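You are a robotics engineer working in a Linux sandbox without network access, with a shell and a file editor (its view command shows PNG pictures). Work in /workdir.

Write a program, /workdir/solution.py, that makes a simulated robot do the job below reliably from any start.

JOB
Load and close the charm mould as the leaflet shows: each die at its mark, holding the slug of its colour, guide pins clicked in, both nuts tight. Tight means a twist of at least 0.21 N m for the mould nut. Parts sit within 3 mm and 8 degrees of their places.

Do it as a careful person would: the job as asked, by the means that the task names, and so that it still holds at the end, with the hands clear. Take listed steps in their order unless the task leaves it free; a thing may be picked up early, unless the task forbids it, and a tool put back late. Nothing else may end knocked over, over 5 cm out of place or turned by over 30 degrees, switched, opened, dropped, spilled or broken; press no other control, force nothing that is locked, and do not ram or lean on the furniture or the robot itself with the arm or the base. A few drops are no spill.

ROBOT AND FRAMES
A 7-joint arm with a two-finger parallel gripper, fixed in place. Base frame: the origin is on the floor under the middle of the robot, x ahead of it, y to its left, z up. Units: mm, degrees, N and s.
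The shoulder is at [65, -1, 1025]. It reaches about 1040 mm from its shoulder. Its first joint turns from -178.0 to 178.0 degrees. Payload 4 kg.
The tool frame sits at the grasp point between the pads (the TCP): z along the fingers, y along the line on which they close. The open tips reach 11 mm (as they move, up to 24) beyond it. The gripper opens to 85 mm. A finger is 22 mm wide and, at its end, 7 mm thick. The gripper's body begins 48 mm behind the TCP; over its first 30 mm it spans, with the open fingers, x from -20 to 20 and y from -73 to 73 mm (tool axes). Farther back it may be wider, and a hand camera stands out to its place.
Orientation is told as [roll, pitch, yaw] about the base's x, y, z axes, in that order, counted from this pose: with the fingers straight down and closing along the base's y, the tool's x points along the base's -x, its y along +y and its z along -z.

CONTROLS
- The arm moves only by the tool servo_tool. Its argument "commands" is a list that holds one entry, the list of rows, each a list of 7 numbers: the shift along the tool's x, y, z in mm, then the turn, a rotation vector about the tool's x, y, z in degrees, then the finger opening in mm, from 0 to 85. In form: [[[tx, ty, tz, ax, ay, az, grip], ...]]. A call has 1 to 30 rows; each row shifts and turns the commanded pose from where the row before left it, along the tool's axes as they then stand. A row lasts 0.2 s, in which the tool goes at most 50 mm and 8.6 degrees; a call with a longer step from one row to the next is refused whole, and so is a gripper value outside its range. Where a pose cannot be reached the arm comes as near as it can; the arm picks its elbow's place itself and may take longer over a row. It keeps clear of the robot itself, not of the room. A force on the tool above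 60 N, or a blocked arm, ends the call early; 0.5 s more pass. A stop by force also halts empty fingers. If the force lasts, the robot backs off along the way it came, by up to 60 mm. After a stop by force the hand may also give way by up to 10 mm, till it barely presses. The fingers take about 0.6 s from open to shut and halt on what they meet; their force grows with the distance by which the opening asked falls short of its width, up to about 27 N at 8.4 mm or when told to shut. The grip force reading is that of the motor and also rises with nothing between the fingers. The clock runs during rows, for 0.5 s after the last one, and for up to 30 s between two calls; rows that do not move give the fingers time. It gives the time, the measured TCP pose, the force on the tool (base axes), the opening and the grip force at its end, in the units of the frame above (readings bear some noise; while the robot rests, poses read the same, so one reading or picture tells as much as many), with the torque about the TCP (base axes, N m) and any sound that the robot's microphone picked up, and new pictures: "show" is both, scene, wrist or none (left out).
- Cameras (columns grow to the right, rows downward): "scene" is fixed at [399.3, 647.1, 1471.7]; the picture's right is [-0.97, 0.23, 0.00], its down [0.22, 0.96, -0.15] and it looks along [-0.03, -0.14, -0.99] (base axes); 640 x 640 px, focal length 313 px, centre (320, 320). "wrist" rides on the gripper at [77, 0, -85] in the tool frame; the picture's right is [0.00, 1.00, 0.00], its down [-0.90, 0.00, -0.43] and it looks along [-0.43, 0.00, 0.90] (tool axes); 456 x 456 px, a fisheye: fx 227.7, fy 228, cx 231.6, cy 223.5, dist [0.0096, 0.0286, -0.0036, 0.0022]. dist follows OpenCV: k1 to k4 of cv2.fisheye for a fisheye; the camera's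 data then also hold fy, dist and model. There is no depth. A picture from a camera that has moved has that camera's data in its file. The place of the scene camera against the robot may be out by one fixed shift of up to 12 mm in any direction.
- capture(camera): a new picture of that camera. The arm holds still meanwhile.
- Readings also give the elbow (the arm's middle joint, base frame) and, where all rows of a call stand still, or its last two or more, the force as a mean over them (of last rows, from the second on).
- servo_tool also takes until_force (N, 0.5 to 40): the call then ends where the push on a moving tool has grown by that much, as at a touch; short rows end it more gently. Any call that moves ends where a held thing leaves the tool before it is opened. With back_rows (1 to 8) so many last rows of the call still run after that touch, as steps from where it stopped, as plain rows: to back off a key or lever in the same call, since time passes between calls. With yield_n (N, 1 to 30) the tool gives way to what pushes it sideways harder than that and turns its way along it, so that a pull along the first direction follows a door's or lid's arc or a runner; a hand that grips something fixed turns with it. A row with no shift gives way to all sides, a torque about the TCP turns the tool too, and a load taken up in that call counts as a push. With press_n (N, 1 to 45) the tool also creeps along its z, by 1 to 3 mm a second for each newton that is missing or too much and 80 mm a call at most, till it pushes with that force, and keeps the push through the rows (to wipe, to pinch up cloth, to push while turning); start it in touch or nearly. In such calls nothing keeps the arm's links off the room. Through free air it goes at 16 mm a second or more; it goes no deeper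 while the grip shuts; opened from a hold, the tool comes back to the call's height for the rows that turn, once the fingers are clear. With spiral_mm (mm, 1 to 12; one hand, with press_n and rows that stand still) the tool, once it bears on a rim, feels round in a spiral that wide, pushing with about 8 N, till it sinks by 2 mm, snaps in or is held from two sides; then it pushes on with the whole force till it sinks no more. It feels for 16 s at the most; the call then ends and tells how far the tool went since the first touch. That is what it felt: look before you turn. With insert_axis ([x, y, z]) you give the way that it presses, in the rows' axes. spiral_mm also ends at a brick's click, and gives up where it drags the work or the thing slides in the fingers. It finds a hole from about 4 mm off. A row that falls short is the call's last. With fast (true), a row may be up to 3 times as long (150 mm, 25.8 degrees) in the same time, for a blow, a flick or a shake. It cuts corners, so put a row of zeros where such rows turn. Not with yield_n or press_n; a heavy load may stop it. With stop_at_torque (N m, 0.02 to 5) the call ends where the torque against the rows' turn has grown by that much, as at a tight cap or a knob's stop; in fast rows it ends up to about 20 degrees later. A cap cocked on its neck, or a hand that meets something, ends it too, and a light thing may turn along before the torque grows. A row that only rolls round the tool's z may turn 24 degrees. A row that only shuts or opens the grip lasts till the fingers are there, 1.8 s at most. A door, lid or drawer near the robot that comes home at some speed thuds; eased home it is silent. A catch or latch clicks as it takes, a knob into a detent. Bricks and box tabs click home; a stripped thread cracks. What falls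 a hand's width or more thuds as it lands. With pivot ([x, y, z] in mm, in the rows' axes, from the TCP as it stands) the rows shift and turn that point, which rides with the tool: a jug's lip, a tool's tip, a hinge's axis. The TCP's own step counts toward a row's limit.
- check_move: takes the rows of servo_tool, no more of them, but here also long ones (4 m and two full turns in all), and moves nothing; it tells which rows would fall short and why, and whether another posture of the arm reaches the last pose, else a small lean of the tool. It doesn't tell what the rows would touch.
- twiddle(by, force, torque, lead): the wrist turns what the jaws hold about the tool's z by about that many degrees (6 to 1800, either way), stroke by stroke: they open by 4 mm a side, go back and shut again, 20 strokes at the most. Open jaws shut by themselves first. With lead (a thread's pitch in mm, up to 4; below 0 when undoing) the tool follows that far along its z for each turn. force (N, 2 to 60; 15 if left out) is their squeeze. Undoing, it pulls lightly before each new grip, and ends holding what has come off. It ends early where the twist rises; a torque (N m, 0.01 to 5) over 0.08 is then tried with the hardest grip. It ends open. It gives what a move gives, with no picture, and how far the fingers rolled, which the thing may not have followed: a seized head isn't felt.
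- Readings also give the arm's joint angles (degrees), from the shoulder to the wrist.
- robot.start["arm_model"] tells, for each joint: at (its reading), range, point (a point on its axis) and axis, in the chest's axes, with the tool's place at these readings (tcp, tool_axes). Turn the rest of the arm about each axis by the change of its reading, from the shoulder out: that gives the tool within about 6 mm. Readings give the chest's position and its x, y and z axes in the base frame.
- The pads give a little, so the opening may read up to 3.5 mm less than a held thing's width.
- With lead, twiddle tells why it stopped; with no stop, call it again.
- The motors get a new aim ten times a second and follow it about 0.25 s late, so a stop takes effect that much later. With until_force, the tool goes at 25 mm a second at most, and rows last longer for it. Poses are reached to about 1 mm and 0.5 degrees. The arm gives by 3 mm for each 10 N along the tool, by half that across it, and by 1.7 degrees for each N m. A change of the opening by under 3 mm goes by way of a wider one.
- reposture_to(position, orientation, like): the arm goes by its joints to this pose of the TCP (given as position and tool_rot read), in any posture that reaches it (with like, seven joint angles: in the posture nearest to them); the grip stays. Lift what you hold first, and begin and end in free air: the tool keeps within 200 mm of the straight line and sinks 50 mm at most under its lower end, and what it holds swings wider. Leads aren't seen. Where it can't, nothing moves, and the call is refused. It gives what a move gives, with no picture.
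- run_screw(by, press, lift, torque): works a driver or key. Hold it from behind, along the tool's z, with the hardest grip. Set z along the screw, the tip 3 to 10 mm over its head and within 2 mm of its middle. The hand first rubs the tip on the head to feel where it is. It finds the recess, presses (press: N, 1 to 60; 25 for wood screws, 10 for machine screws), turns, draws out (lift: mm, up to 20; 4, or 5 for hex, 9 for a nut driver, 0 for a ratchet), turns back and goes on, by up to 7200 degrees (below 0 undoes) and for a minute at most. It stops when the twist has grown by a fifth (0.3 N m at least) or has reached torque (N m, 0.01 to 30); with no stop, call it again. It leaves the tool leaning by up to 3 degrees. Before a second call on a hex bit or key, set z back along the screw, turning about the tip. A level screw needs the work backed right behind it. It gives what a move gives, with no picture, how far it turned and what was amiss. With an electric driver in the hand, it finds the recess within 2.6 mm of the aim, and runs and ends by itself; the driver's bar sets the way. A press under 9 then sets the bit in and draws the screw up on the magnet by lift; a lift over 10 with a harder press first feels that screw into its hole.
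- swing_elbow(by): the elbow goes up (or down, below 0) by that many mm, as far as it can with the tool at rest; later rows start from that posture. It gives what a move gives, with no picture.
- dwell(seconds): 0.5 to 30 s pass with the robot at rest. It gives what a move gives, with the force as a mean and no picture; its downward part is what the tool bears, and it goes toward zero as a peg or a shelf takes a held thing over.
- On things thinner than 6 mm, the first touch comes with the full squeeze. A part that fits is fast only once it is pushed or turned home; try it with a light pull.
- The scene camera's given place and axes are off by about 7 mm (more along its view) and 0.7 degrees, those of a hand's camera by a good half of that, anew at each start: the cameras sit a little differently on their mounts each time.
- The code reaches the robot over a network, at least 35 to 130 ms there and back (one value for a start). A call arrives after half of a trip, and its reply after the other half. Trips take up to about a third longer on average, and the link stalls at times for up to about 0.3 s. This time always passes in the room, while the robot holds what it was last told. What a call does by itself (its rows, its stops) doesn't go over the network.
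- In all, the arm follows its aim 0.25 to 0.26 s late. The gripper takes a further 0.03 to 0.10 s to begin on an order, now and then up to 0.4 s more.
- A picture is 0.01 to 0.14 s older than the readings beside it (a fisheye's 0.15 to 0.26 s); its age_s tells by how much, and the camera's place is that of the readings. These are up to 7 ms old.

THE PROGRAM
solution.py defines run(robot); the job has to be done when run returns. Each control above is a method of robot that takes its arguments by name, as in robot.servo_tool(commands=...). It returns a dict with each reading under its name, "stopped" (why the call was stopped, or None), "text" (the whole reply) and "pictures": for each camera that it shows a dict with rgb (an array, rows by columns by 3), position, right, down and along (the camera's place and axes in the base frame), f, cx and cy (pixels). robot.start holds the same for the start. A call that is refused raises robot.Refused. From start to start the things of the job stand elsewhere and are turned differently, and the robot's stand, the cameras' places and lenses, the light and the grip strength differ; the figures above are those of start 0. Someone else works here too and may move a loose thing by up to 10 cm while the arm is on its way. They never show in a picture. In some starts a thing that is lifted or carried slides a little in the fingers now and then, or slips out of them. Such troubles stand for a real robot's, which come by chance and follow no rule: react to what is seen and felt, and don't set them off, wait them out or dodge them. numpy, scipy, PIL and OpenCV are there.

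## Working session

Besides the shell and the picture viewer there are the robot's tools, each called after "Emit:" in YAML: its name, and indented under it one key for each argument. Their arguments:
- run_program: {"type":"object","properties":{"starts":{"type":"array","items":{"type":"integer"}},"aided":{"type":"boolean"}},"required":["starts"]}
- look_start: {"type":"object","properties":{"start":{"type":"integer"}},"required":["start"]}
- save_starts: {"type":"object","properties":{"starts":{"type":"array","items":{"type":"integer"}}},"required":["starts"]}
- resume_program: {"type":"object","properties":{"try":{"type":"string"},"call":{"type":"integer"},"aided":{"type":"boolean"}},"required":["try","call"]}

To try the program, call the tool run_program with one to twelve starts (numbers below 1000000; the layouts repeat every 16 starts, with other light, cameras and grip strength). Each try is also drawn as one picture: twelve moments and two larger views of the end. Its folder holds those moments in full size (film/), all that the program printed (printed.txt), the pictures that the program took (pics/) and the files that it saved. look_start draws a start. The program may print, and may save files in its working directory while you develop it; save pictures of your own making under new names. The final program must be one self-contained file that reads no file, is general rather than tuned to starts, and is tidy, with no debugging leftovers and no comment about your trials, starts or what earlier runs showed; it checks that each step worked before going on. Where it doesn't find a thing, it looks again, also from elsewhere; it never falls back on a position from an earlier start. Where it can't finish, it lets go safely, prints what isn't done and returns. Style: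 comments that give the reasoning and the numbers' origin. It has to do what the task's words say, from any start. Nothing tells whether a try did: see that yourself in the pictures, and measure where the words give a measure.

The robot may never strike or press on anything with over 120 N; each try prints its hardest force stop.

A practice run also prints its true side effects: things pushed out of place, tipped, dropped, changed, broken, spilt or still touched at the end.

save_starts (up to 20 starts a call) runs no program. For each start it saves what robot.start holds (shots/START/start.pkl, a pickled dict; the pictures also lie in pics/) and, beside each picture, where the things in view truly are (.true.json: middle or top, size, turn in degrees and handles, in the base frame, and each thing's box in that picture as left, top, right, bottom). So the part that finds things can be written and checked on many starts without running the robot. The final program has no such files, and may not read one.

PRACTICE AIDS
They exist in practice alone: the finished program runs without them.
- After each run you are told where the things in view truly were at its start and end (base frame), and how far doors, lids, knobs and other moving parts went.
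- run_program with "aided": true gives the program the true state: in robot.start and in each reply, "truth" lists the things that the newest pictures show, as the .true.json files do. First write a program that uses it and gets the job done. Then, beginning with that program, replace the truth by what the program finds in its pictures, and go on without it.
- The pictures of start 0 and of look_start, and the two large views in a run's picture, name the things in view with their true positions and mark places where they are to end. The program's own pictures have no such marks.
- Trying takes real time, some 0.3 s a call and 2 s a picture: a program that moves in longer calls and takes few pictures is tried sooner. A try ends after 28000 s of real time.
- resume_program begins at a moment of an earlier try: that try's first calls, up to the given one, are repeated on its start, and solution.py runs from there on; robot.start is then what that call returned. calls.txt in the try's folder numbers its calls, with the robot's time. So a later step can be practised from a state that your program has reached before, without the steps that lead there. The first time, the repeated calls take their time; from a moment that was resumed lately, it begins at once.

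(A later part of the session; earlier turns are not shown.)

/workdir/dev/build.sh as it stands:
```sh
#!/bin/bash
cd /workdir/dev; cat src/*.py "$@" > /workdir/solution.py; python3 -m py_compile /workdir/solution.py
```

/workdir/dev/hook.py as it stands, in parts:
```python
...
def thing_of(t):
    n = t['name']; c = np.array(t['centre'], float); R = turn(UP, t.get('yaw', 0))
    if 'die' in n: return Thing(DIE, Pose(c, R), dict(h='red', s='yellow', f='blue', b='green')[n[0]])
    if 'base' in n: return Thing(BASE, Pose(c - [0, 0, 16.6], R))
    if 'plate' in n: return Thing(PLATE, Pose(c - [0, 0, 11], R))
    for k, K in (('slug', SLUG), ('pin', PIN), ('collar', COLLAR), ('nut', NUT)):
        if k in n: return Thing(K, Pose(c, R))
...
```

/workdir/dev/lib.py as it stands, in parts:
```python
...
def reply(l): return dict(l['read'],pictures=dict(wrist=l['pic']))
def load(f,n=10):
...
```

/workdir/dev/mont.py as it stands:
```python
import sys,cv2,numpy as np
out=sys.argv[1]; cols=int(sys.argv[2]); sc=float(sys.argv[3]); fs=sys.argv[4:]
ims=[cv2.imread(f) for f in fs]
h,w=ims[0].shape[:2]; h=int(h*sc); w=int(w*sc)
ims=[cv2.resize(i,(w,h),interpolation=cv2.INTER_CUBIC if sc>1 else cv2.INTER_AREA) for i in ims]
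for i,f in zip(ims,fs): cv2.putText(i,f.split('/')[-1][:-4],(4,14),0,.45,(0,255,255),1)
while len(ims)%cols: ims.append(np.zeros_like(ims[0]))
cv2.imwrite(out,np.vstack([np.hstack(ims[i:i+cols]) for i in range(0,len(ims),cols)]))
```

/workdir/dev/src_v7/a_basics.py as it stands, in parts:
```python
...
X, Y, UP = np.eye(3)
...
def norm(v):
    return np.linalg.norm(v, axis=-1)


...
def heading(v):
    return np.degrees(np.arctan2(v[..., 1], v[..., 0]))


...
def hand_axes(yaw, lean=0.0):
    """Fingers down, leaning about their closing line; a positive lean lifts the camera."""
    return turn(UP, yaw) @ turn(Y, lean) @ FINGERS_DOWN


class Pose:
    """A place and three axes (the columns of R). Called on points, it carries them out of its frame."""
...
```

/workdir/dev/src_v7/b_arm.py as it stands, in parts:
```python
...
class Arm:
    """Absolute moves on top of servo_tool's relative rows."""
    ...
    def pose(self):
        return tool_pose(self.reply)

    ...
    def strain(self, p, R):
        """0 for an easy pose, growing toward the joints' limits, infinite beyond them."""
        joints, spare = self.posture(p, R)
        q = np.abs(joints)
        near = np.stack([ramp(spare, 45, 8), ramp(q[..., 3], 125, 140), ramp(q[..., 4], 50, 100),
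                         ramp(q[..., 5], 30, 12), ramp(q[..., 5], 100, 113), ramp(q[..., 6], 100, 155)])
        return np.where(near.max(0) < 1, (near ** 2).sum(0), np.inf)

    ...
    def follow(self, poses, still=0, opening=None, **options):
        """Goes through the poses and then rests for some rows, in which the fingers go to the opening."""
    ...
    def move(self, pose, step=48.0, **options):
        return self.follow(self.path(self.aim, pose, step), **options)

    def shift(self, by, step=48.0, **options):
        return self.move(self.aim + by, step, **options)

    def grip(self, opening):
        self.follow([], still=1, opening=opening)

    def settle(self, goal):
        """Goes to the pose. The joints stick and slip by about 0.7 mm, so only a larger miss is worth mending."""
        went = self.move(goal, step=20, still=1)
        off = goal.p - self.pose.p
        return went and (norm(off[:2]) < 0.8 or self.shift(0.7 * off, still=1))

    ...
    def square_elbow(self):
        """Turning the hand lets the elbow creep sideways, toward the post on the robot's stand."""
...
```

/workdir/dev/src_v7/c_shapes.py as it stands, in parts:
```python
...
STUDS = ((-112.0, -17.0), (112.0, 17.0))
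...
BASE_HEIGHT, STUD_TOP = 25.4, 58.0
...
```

View /workdir/pics/m141a.png

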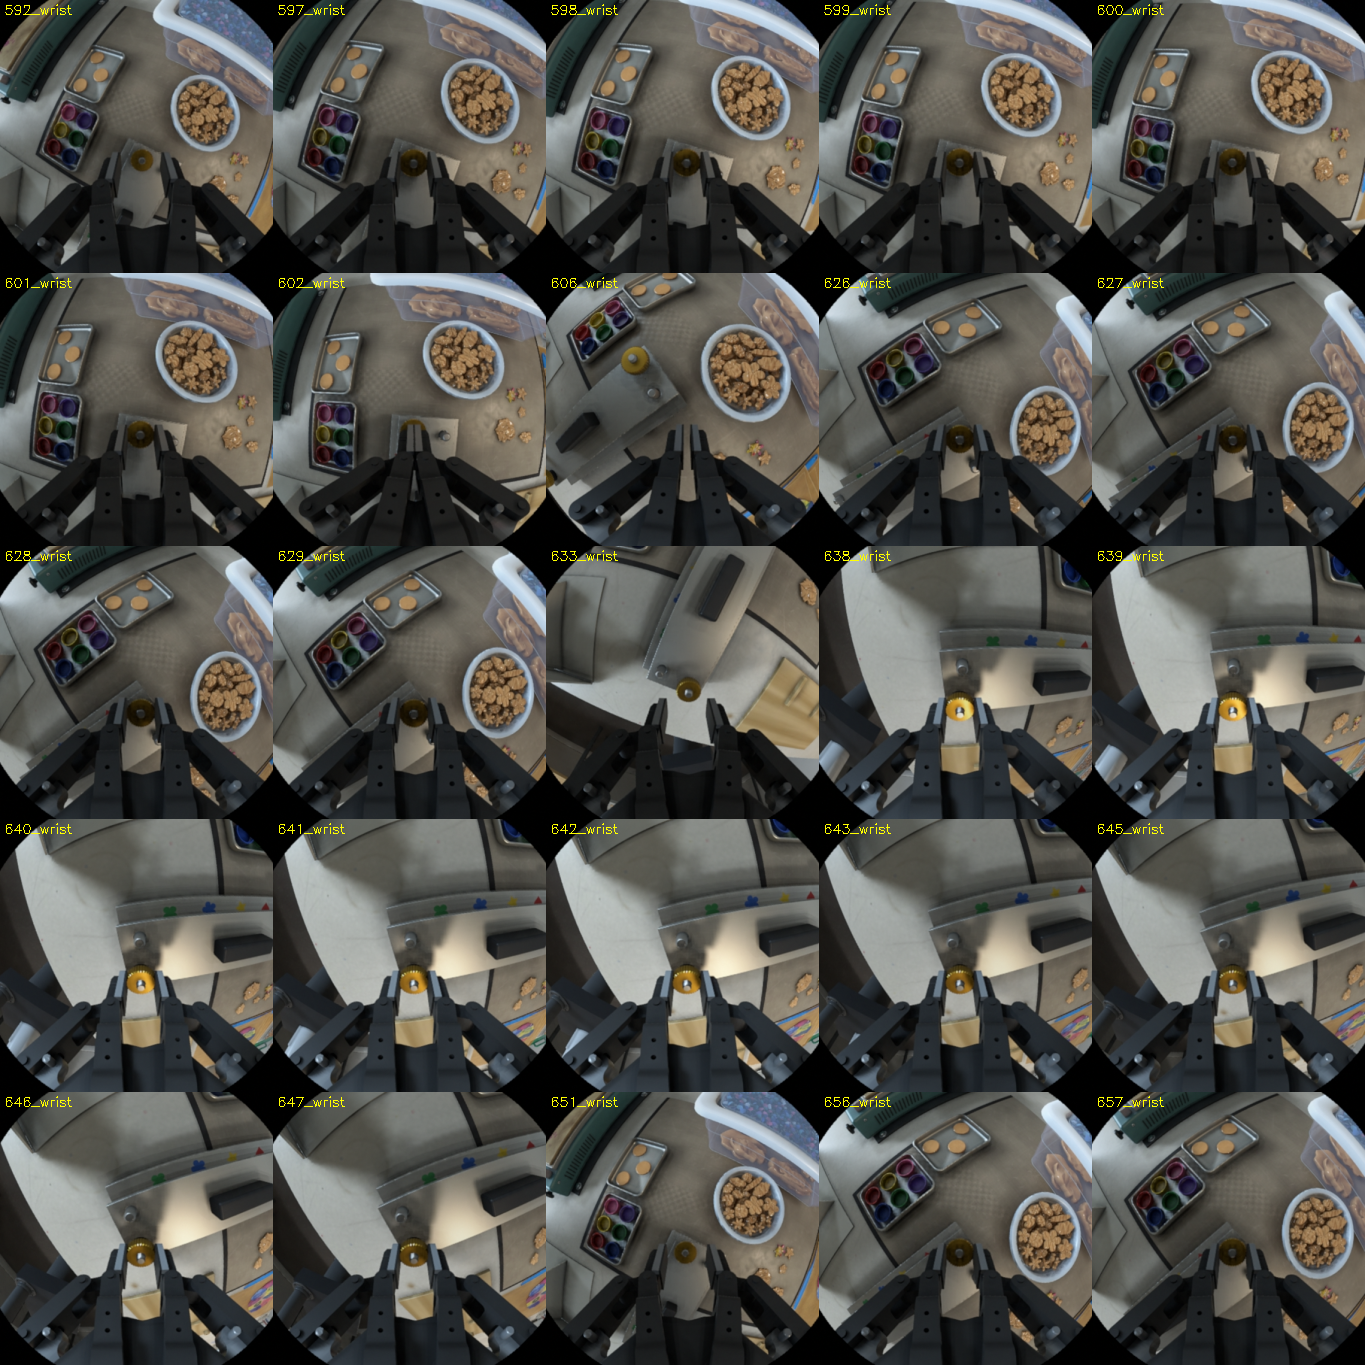

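View /workdir/pics/m141b.png

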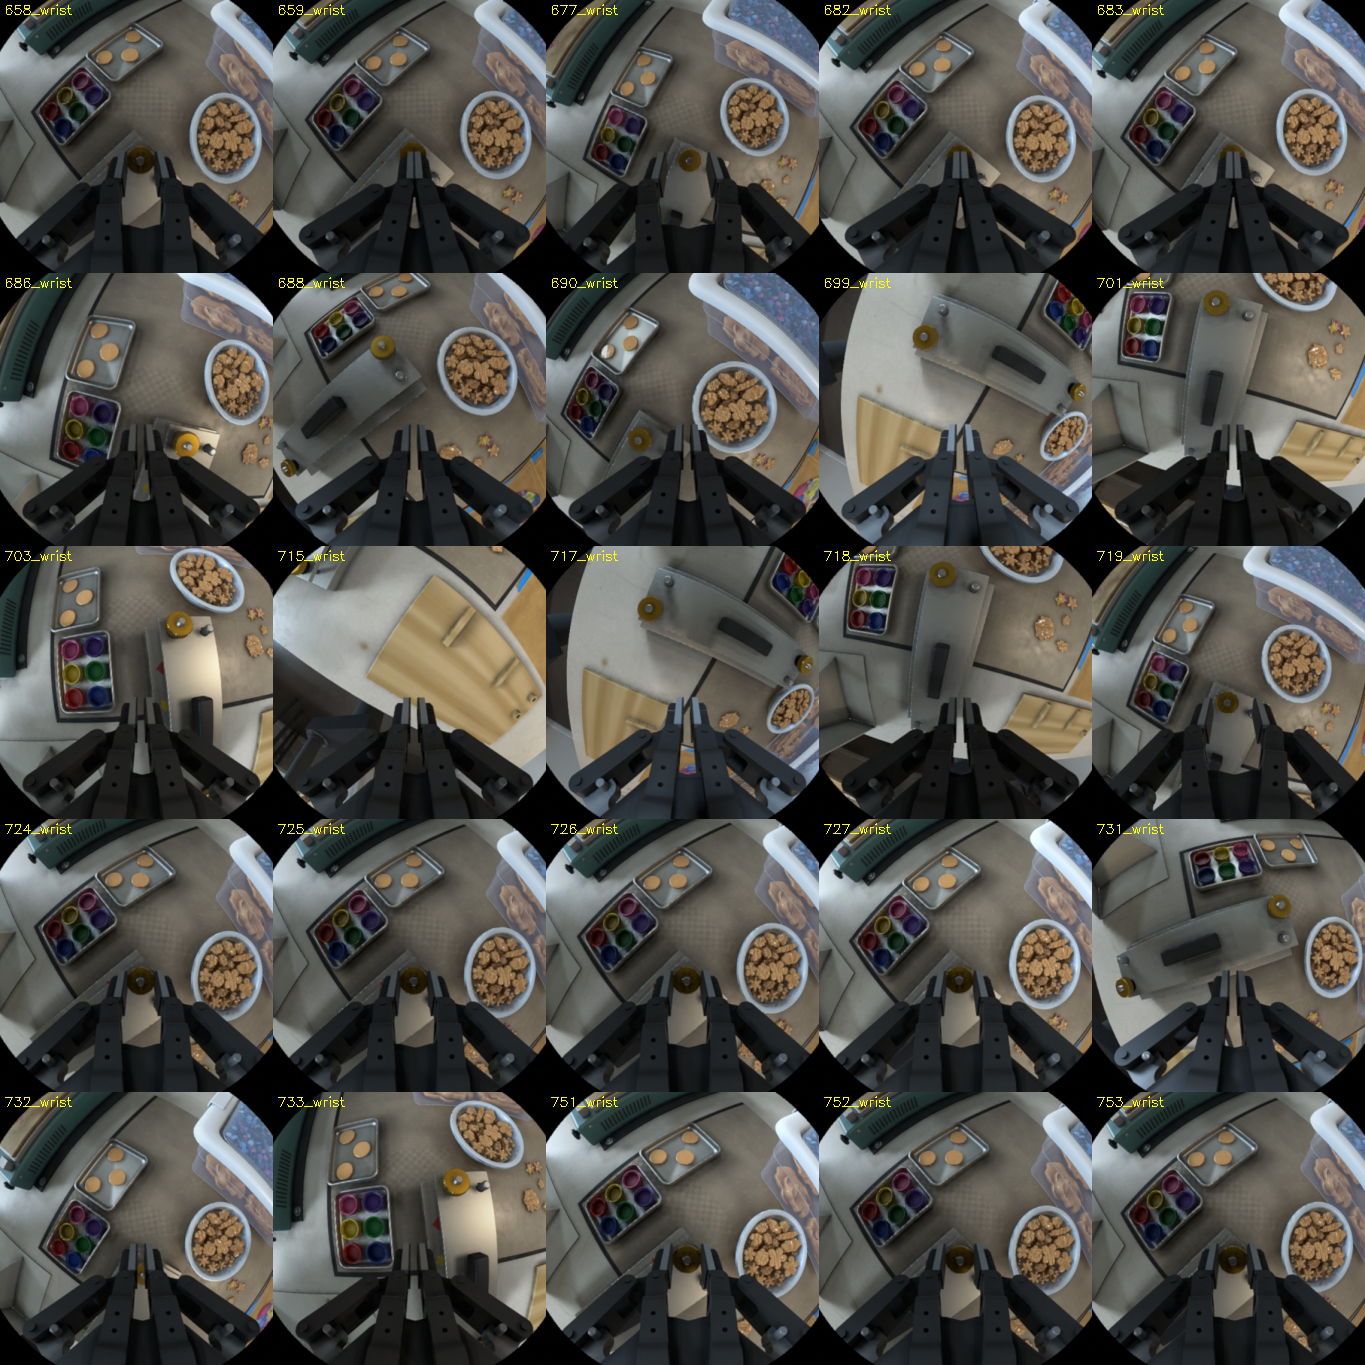

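```bash
cd /workdir/runs/019_start134/pics; ls | grep wrist.png | tr '\n' ' ' | sed 's/_wrist.png//g' | cut -c 480-; python3 - <<'EOF'
import json,glob,numpy as np
for f in sorted(glob.glob('*_wrist.json'))[135:]:
    j=json.load(open(f)); r=np.array(j['right']); a=np.array(j['along']); d=np.array(j['down'])
    z=0.9*a-0.43*d; x=-0.43*a-0.9*d; p=np.array(j['position'])-77*x+85*z
    print(f[:3],p.round(0),'yaw %.1f lean %.0f'%(np.degrees(np.arctan2(r[1],r[0]))-90,np.degrees(np.arccos(-z[2]/np.linalg.norm(z)))),end=' | ')
EOF
```

```text
 578 581 582 584 585 590 591 592 593 594 595 596 599 600 601 602 604 606 608 610 612 614 615 616 621 622 623 624 625 626 627 628 631 633 634 635 636 637 638 639 641 643 644 645 650 651 655 661 662 663 664 665 666 667 668 669 670 671 672 673 677 690 703 
602 [464. 248. 915.] yaw -240.3 lean 0 | 604 [521. 260. 913.] yaw -159.8 lean 0 | 606 [391. 240. 889.] yaw -99.9 lean 25 | 608 [427. 343. 913.] yaw -139.6 lean 0 | 610 [256. 381. 888.] yaw -179.9 lean 25 | 612 [360. 415. 913.] yaw -100.0 lean 0 | 614 [421. 568. 921.] yaw -40.2 lean 0 | 615 [186. 536. 919.] yaw -120.0 lean 0 | 616 [184. 582. 901.] yaw -139.4 lean 0 | 621 [183. 580. 870.] yaw -31.9 lean 0 | 622 [183. 581. 869.] yaw -34.2 lean 0 | 623 [182. 581. 870.] yaw -36.8 lean 0 | 624 [182. 581. 870.] yaw -41.9 lean 0 | 625 [183. 581. 870.] yaw -47.2 lean 0 | 626 [183. 580. 870.] yaw -52.2 lean 0 | 627 [183. 581. 870.] yaw -56.8 lean 0 | 628 [183. 581. 870.] yaw -59.5 lean 0 | 631 [203. 548. 937.] yaw -60.0 lean 25 | 633 [249. 507. 871.] yaw -59.8 lean 25 | 634 [274. 555. 896.] yaw -59.8 lean 0 | 635 [464. 249. 914.] yaw -240.1 lean 0 | 636 [519. 259. 915.] yaw -160.3 lean 0 | 637 [390. 239. 889.] yaw -100.0 lean 25 | 638 [427. 342. 914.] yaw -140.1 lean 0 | 639 [257. 379. 889.] yaw -180.0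 lean 25 | 641 [359. 414. 913.] yaw -99.8 lean 0 | 643 [425. 558. 921.] yaw -40.0 lean 0 | 644 [188. 535. 921.] yaw -119.9 lean 0 | 645 [184. 581. 905.] yaw -109.4 lean 0 | 650 [184. 581. 872.] yaw -18.3 lean 0 | 651 [184. 581. 871.] yaw -20.7 lean 0 | 655 [406. 628. 907.] yaw -118.2 lean 12 | 661 [405. 627. 874.] yaw -65.5 lean 12 | 662 [405. 628. 874.] yaw -70.4 lean 12 | 663 [405. 627. 874.] yaw -73.2 lean 12 | 664 [405. 628. 874.] yaw -75.4 lean 12 | 665 [405. 628. 874.] yaw -80.3 lean 12 | 666 [406. 628. 874.] yaw -83.2 lean 12 | 667 [406. 628. 874.] yaw -85.4 lean 12 | 668 [406. 627. 874.] yaw -88.0 lean 12 | 669 [406. 628. 874.] yaw -90.5 lean 12 | 670 [406. 628. 874.] yaw -92.9 lean 12 | 671 [406. 628. 874.] yaw -95.2 lean 12 | 672 [406. 628. 874.] yaw -97.9 lean 12 | 673 [407. 627. 874.] yaw -100.2 lean 12 | 677 [185. 582. 904.] yaw -109.0 lean 0 | 690 [406. 626. 904.] yaw -118.6 lean 12 | 703 [ 475.  353. 1094.] yaw -79.4 lean 0 | 
```

```bash
cd /workdir/runs/019_start134/pics; python3 - <<'EOF'
import json,glob,numpy as np
for f in sorted(glob.glob('*_wrist.json')):
    if not 480<int(f[:3])<602: continue
    j=json.load(open(f)); r=np.array(j['right']); a=np.array(j['along']); d=np.array(j['down'])
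    z=0.9*a-0.43*d; x=-0.43*a-0.9*d; p=np.array(j['position'])-77*x+85*z
    print(f[:3],p.round(0),'yaw %.1f lean %.0f'%(np.degrees(np.arctan2(r[1],r[0]))-90,np.degrees(np.arccos(-z[2]/np.linalg.norm(z)))),end=' | ')
EOF
python3 /workdir/dev/mont.py /workdir/pics/m134a.png 4 0.75 $(for n in 590 592 594 596 621 623 626 628 645 650 651 677; do echo ${n}_wrist.png; done)
```

```text
490 [394. 658. 906.] yaw -109.6 lean 12 | 503 [182. 581. 903.] yaw -139.0 lean 0 | 511 [395. 657. 906.] yaw -109.2 lean 12 | 524 [180. 582. 904.] yaw -138.9 lean 0 | 533 [395. 658. 905.] yaw -109.2 lean 12 | 546 [180. 581. 905.] yaw -139.0 lean 0 | 551 [181. 581. 872.] yaw -58.2 lean 0 | 552 [180. 581. 872.] yaw -60.8 lean 0 | 553 [181. 580. 872.] yaw -63.3 lean 0 | 554 [181. 580. 872.] yaw -65.9 lean 0 | 555 [181. 580. 872.] yaw -68.2 lean 0 | 556 [182. 580. 872.] yaw -70.8 lean 0 | 558 [181. 579. 872.] yaw -73.4 lean 0 | 559 [181. 580. 872.] yaw -78.4 lean 0 | 560 [181. 580. 872.] yaw -83.7 lean 0 | 561 [181. 580. 871.] yaw -88.7 lean 0 | 562 [181. 580. 872.] yaw -93.1 lean 0 | 563 [181. 580. 872.] yaw -95.9 lean 0 | 564 [182. 580. 872.] yaw -98.5 lean 0 | 568 [260. 527. 869.] yaw -60.0 lean 25 | 569 [212. 548. 935.] yaw -20.3 lean 25 | 570 [184. 486. 870.] yaw -60.2 lean 25 | 571 [464. 249. 912.] yaw -240.2 lean 0 | 573 [521. 261. 913.] yaw -160.0 lean 0 | 574 [392. 241. 889.] yaw -99.9 lean 25 | 576 [428. 344. 913.] yaw -140.1 lean 1 | 578 [258. 380. 890.] yaw -179.9 lean 25 | 581 [359. 414. 913.] yaw -99.7 lean 0 | 582 [419. 574. 919.] yaw -39.7 lean 1 | 584 [184. 536. 919.] yaw -119.7 lean 1 | 585 [183. 580. 902.] yaw -139.2 lean 0 | 590 [183. 580. 869.] yaw -33.4 lean 0 | 591 [182. 580. 870.] yaw -38.4 lean 0 | 592 [182. 581. 870.] yaw -43.6 lean 0 | 593 [182. 580. 870.] yaw -47.8 lean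 0 | 594 [182. 581. 870.] yaw -50.5 lean 0 | 595 [182. 581. 870.] yaw -52.8 lean 0 | 596 [182. 581. 870.] yaw -55.7 lean 0 | 599 [266. 563. 897.] yaw -60.1 lean 0 | 600 [175. 489. 872.] yaw -60.2 lean 25 | 601 [257. 516. 872.] yaw -60.2 lean 25 | 
```

View /workdir/pics/m134a.png

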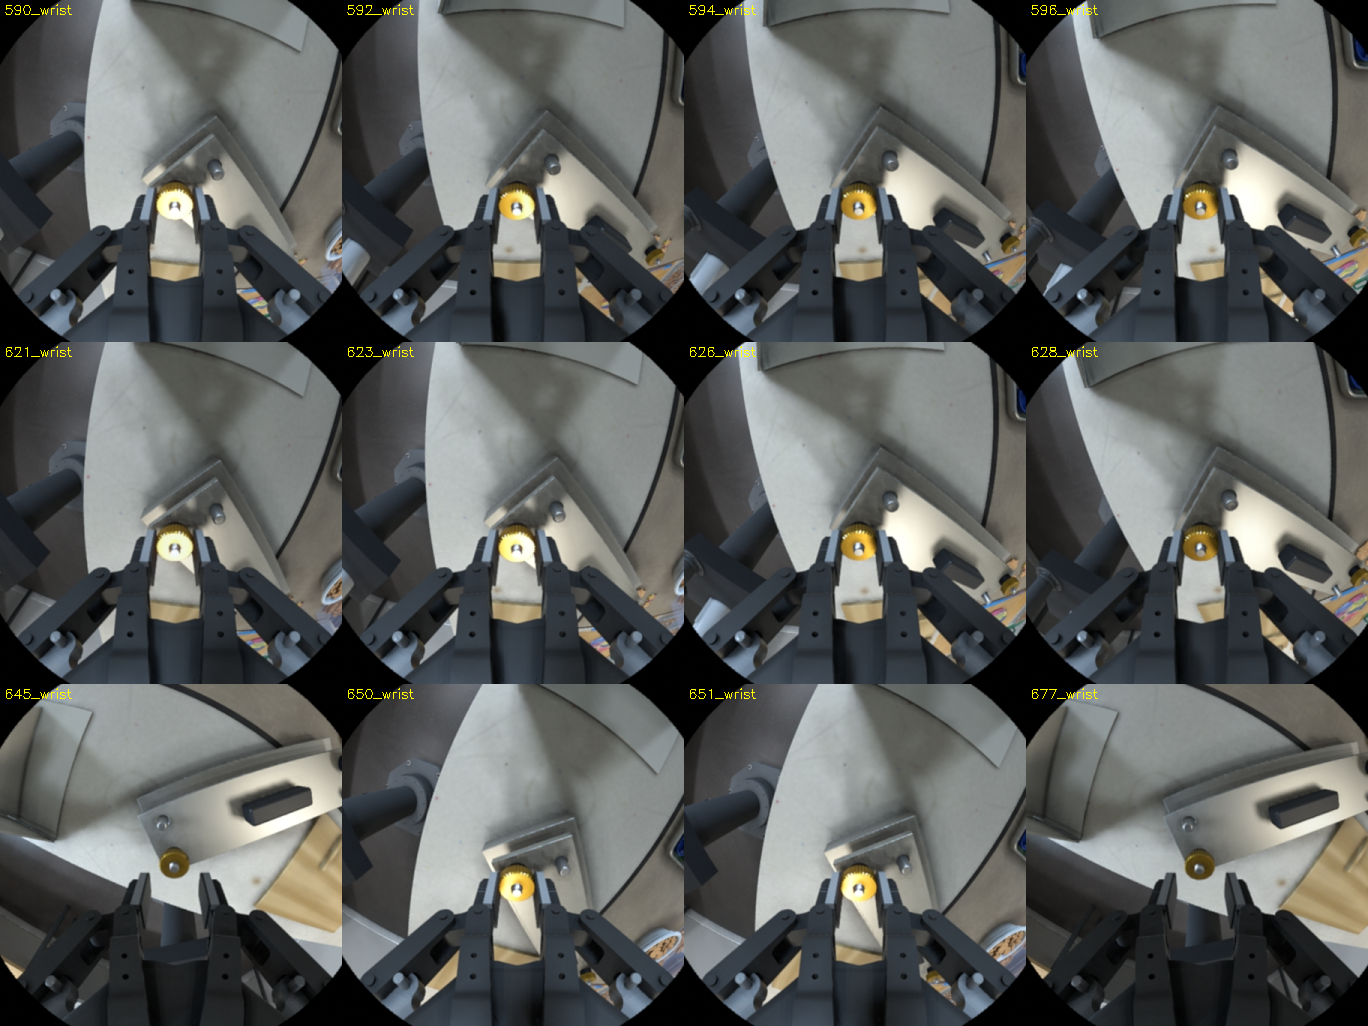

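```bash
cd /workdir/dev; cat hook.py; cat lib.py | head -60; cat > hook4.py <<'EOF'
def run(robot):
    arm = Arm(robot)
    T = robot.start['truth']; B = thing_of([t for t in T if t['name'] == 'mould base'][0])
    stud = min((B.pose([x, y, STUD_TOP]) for x, y in STUDS), key=lambda p: norm((p - arm.shoulder)[:2]))
    u = B.pose.R[:, 0] * np.sign(B.pose.R[:, 0] @ (B.pose.p - stud)); v = np.cross(UP, u)
    yaws = [heading(u) + k * 90 for k in range(4)]
    R = min((hand_axes(y) for y in yaws), key=lambda R: arm.strain(stud, R))
    arm.shift(UP * 50)
    arm.move(Pose([*stud[:2], 1090], R), opening=25, still=1); arm.square_elbow()
    g = Pose(stud + UP * 4, R)
    arm.settle(g + UP * 40); arm.settle(g)
    def F():
        arm.follow([], still=4); return np.array(arm.reply['contact_force'])
    f0 = F(); arm.grip(0); out = [f'f0 {f0} w {arm.width:.1f} ff {arm.reply["finger_force"]}']
    def slide(d, name):
        o = []
        for k in range(2):
            arm.follow([arm.aim + d * (1.0 * i) for i in range(1, 5)]); f = np.array(arm.reply['contact_force']) - f0; o.append(f'{f@d:.1f}/{f[2]:.1f}')
        f = F() - f0; out.append(f'{name} ' + ' '.join(o) + f' rest {f@d:.1f}/{f[2]:.1f}')
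    slide(u, 'u+'); slide(-u, 'u-'); slide(v, 'v+'); slide(-v, 'v-')
    arm.shift(-UP * 3.5); slide(u, 'press u+'); slide(-u, 'press u-'); slide(v, 'press v+'); slide(-v, 'press v-')
    arm.shift(UP * 3.5)
    o = []
    for k in range(4):
        arm.shift(UP * 2); o.append(round(float((F() - f0)[2]), 1))
    out.append(f'lift {o}')
    arm.shift(-UP * 8); arm.grip(25); arm.shift(UP * 60)
    print('\n'.join(out))
EOF
./build.sh hook.py hook4.py
```

```text
# ======== DEV HOOK
import pickle as _pk, time as _tm, traceback as _tb
np.set_printoptions(precision=2, suppress=True, linewidth=200)
_LOG = []; _TXT = open('dbg.txt', 'w'); _TRUTH = []
def say(*a):
    print(*[round(float(x), 2) if isinstance(x, (float, np.floating)) else x for x in a], file=_TXT, flush=True)
def _note(T):
    for t in T or []:
        if t['name'] not in ('mould base', 'pressure plate') and 'die' not in t['name']:
            c = [o for o in _TRUTH if o['name'] == t['name'] and norm(np.array(o['centre']) - t['centre']) < 12]
        else: c = [o for o in _TRUTH if o['name'] == t['name']]
        for o in c: _TRUTH.remove(o)
        _TRUTH.append(t)
def thing_of(t):
    n = t['name']; c = np.array(t['centre'], float); R = turn(UP, t.get('yaw', 0))
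    if 'die' in n: return Thing(DIE, Pose(c, R), dict(h='red', s='yellow', f='blue', b='green')[n[0]])
    if 'base' in n: return Thing(BASE, Pose(c - [0, 0, 16.6], R))
    if 'plate' in n: return Thing(PLATE, Pose(c - [0, 0, 11], R))
    for k, K in (('slug', SLUG), ('pin', PIN), ('collar', COLLAR), ('nut', NUT)):
        if k in n: return Thing(K, Pose(c, R))
def terr(th):
    T = _LAST[0] if _LAST[0] else []
    c = [(thing_of(t), t) for t in T]; c = [(o, t) for o, t in c if o and o.kind is th.kind and (th.kind is not DIE or o.colour == th.colour)]
    if not c: return '-'
    o, t = min(c, key=lambda o: norm(o[0].pose.p - th.pose.p))
    return f"err{(th.pose.p - o.pose.p).round(1)} tilt {angle(th.pose.R[:,2],UP):.0f}/{t['tilt']}" + (f" yaw{wrap(4*(heading(th.pose.R[:,0])-t['yaw']))/4:.1f}" if not th.kind.round else '')
_LAST = [None]
class _Spy:
    def __init__(s, r): s.r = r; s.start = r.start; s.Refused = r.Refused; _note(r.start.get('truth')); _LOG.append(dict(call='start', reply=r.start))
    def __getattr__(s, name):
        def f(**k):
            r = _TAMPER[0](s.r, name, k) if _TAMPER[0] else getattr(s.r, name)(**k)
            if r.get('pictures'): _note(r.get('truth')); _LAST[0] = r.get('truth')
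            _LOG.append(dict(call=name, args=k, reply={a: b for a, b in r.items() if a != 'arm_model' and (a != 'truth' or r.get('pictures'))}))
            o = {a: b for a, b in k.items() if a not in ('commands', 'show', 'like', 'position', 'orientation', 'insert_axis')}
            x = {a: (b[:70] if isinstance(b, str) else b) for a, b in r.items() if a not in ('clock', 'position', 'tool_rot', 'contact_force', 'ft_torque', 'grip_width', 'finger_force', 'stopped', 'text', 'pictures', 'joint angles', 'elbow', 'chest position', 'chest axes', 'truth', 'arm_model', 'mean force', "joints allow a turn about the tool's z of")}
            say(f'    [{len(_LOG)-1}]', r.get('clock'), name[:5], len(k['commands'][0]) if 'commands' in k else '', o or '', r.get('position'), r.get('tool_rot'), 'F', r.get('mean force', r.get('contact_force')), 'T', r.get('ft_torque'), 'w', r.get('grip_width'), 'j3', (r.get('joint angles') or [0]*3)[2], x or '', 'PIC' if r.get('pictures') else '')
            return r
        return f
_fit = fit
def fit(thing, views, *a, **k):
    p0 = thing.pose; s = _fit(thing, views, *a, **k)
    if len(views) == 1 and k.get('tilt') == (0.1, 0.1, 4): say('  hover', thing, s, 'moved', thing.pose.p - p0.p, terr(thing))
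    return s
_JOB = [None]; _TAMPER = [None]
def _wrap(cls, name, show=None):
    f = getattr(cls, name)
    def g(self, *a, **k):
        t = _tm.process_time(); say(f'> {name}', *[str(x) for x in a if isinstance(x, (Thing, float, int))], 'call', len(_LOG))
        try: r = f(self, *a, **k)
        except Setback as e: say(f'< {name} SETBACK', e); raise
        say(f'< {name} cpu', _tm.process_time() - t, show(self, r, *a) if show else '')
        return r
    setattr(cls, name, g)
def _state(job):
    _LOG.append(dict(call='state', mount=(job.mount.p, job.mount.R), table=job.table, things=[(t.kind.name, t.colour, t.pose.p.copy(), t.pose.R.copy(), t.score, t.seat and (t.seat.p.copy(), t.seat.R)) for t in job.things()]))
import glob,pickle,time,sys,os
os.environ.setdefault('OMP_NUM_THREADS','1'); os.environ.setdefault('OPENBLAS_NUM_THREADS','1')
exec(compile(''.join(open(f).read() for f in sorted(glob.glob('/workdir/dev/src/*.py'))),'/workdir/dev/all.py','exec'))
open('/workdir/dev/all.py','w').write(''.join(open(f).read() for f in sorted(glob.glob('/workdir/dev/src/*.py'))))
np.set_printoptions(precision=2,suppress=True,linewidth=170)
def logs(pat='0[01][09]'):
    return sorted(glob.glob(f'/workdir/runs/{pat}_start*/log.pkl'),key=lambda s:int(s.split('start')[1].split('/')[0]))
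def reply(l): return dict(l['read'],pictures=dict(wrist=l['pic']))
def load(f,n=10):
    log=pickle.load(open(f,'rb')); r=reply(log[0]); pic=log[0]['pic']
    C=np.array([pic[k] for k in ('right','down','along')]).T
    m0=Pose((np.array(pic['position'])-r['position'])@C)
    cf=f.replace('log.pkl','cal.pkl')
    if os.path.exists(cf): p,R,cloud=pickle.load(open(cf,'rb')); m=Pose(p,R)
    else:
        m,cloud=calibrate([View(reply(l),m0) for l in log[:n]],m0); pickle.dump((m.p,m.R,cloud),open(cf,'wb'))
    log[0]['truth']=log[0]['read']['truth']
    return log,[View(reply(l),m) for l in log],m,cloud
def truths(log,rng):
    T=[]
    for i in rng:
        for t in log[i]['truth']:
            if not any(o['name']==t['name'] and norm(np.array(o['centre'])-t['centre'])<8 for o in T): T.append(t)
    return T
def thing_of(t):
    n=t['name']; c=np.array(t['centre'],float); R=turn(UP,t.get('yaw',0))
    if 'die' in n: return Thing(DIE,Pose(c,R),dict(h='red',s='yellow',f='blue',b='green')[n[0]])
    if 'base' in n: return Thing(BASE,Pose(c-[0,0,16.6],R))
    if 'plate' in n: return Thing(PLATE,Pose(c-[0,0,11],R))
    if 'board' in n: return Thing(BOARD,Pose([c[0],c[1],784.5],R))
    for k,K in (('slug',SLUG),('pin',PIN),('collar',COLLAR),('nut',NUT)):
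        if k in n: return Thing(K,Pose(c,R))
def draw(v,things,sc=3,box=None,others=None):
    im=cv2.resize((v.rgb[...,::-1]*255*(0.6+0.4*v.maps['clear'][...,None]/255)).astype(np.uint8),None,fx=sc,fy=sc,interpolation=cv2.INTER_CUBIC)
    for t in things:
        p,_,_=model_edges(t,v,things if others is None else others)
        for q in v.project(p): cv2.circle(im,tuple(((q+.5)*sc-.5).round().astype(int).tolist()),1 if sc>2 else 0,(255,0,255),-1)
    if box is not None:
        c,h=box; im=cv2.getRectSubPix(im,(int(2*h*sc),int(2*h*sc)),tuple(map(float,(v.project(c)+.5)*sc)))
    return im
def sheet(ims,cols,out='/workdir/pics/a.png'):
    ims=list(ims)
    while len(ims)%cols: ims.append(np.zeros_like(ims[0]))
    cv2.imwrite(out,np.vstack([np.hstack(ims[i:i+cols]) for i in range(0,len(ims),cols)]))
KINDS={k.name:k for k in (BASE,BOARD,LEAFLET,DIE,SLUG,PIN,PLATE,COLLAR,NUT)}
class Run:
    def __init__(s,name):
        s.name=name; s.log=pickle.load(open(glob.glob(f'/workdir/runs/{name}*/log.pkl')[0],'rb'))
        s.states=[i for i,l in enumerate(s.log) if l['call']=='state']
        pic=s.log[0]['reply']['pictures']['wrist']; C=np.array([pic[k] for k in ('right','down','along')]).T
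        s.m0=s.mount=Pose((np.array(pic['position'])-s.log[0]['reply']['position'])@C)
        if s.states: s.mount=Pose(*s.log[s.states[0]]['mount']); s.table=s.log[s.states[0]]['table']
        s.pics=[i for i,l in enumerate(s.log) if l['call']!='state' and i and 'wrist' in l['reply'].get('pictures',{})]
    def view(s,i): return View(s.log[i]['reply'],s.mount)
    def survey(s): return [s.view(i) for i in s.pics if i<s.states[0]]
    def things(s,k=0):
        out=[]
        for n,c,p,R,sc,*seat in s.log[s.states[k]]['things']:
            t=Thing(KINDS[n],Pose(p,R),c); t.score=sc; t.seat=Pose(*seat[0]) if seat and seat[0] else None; out.append(t)
        return out
```

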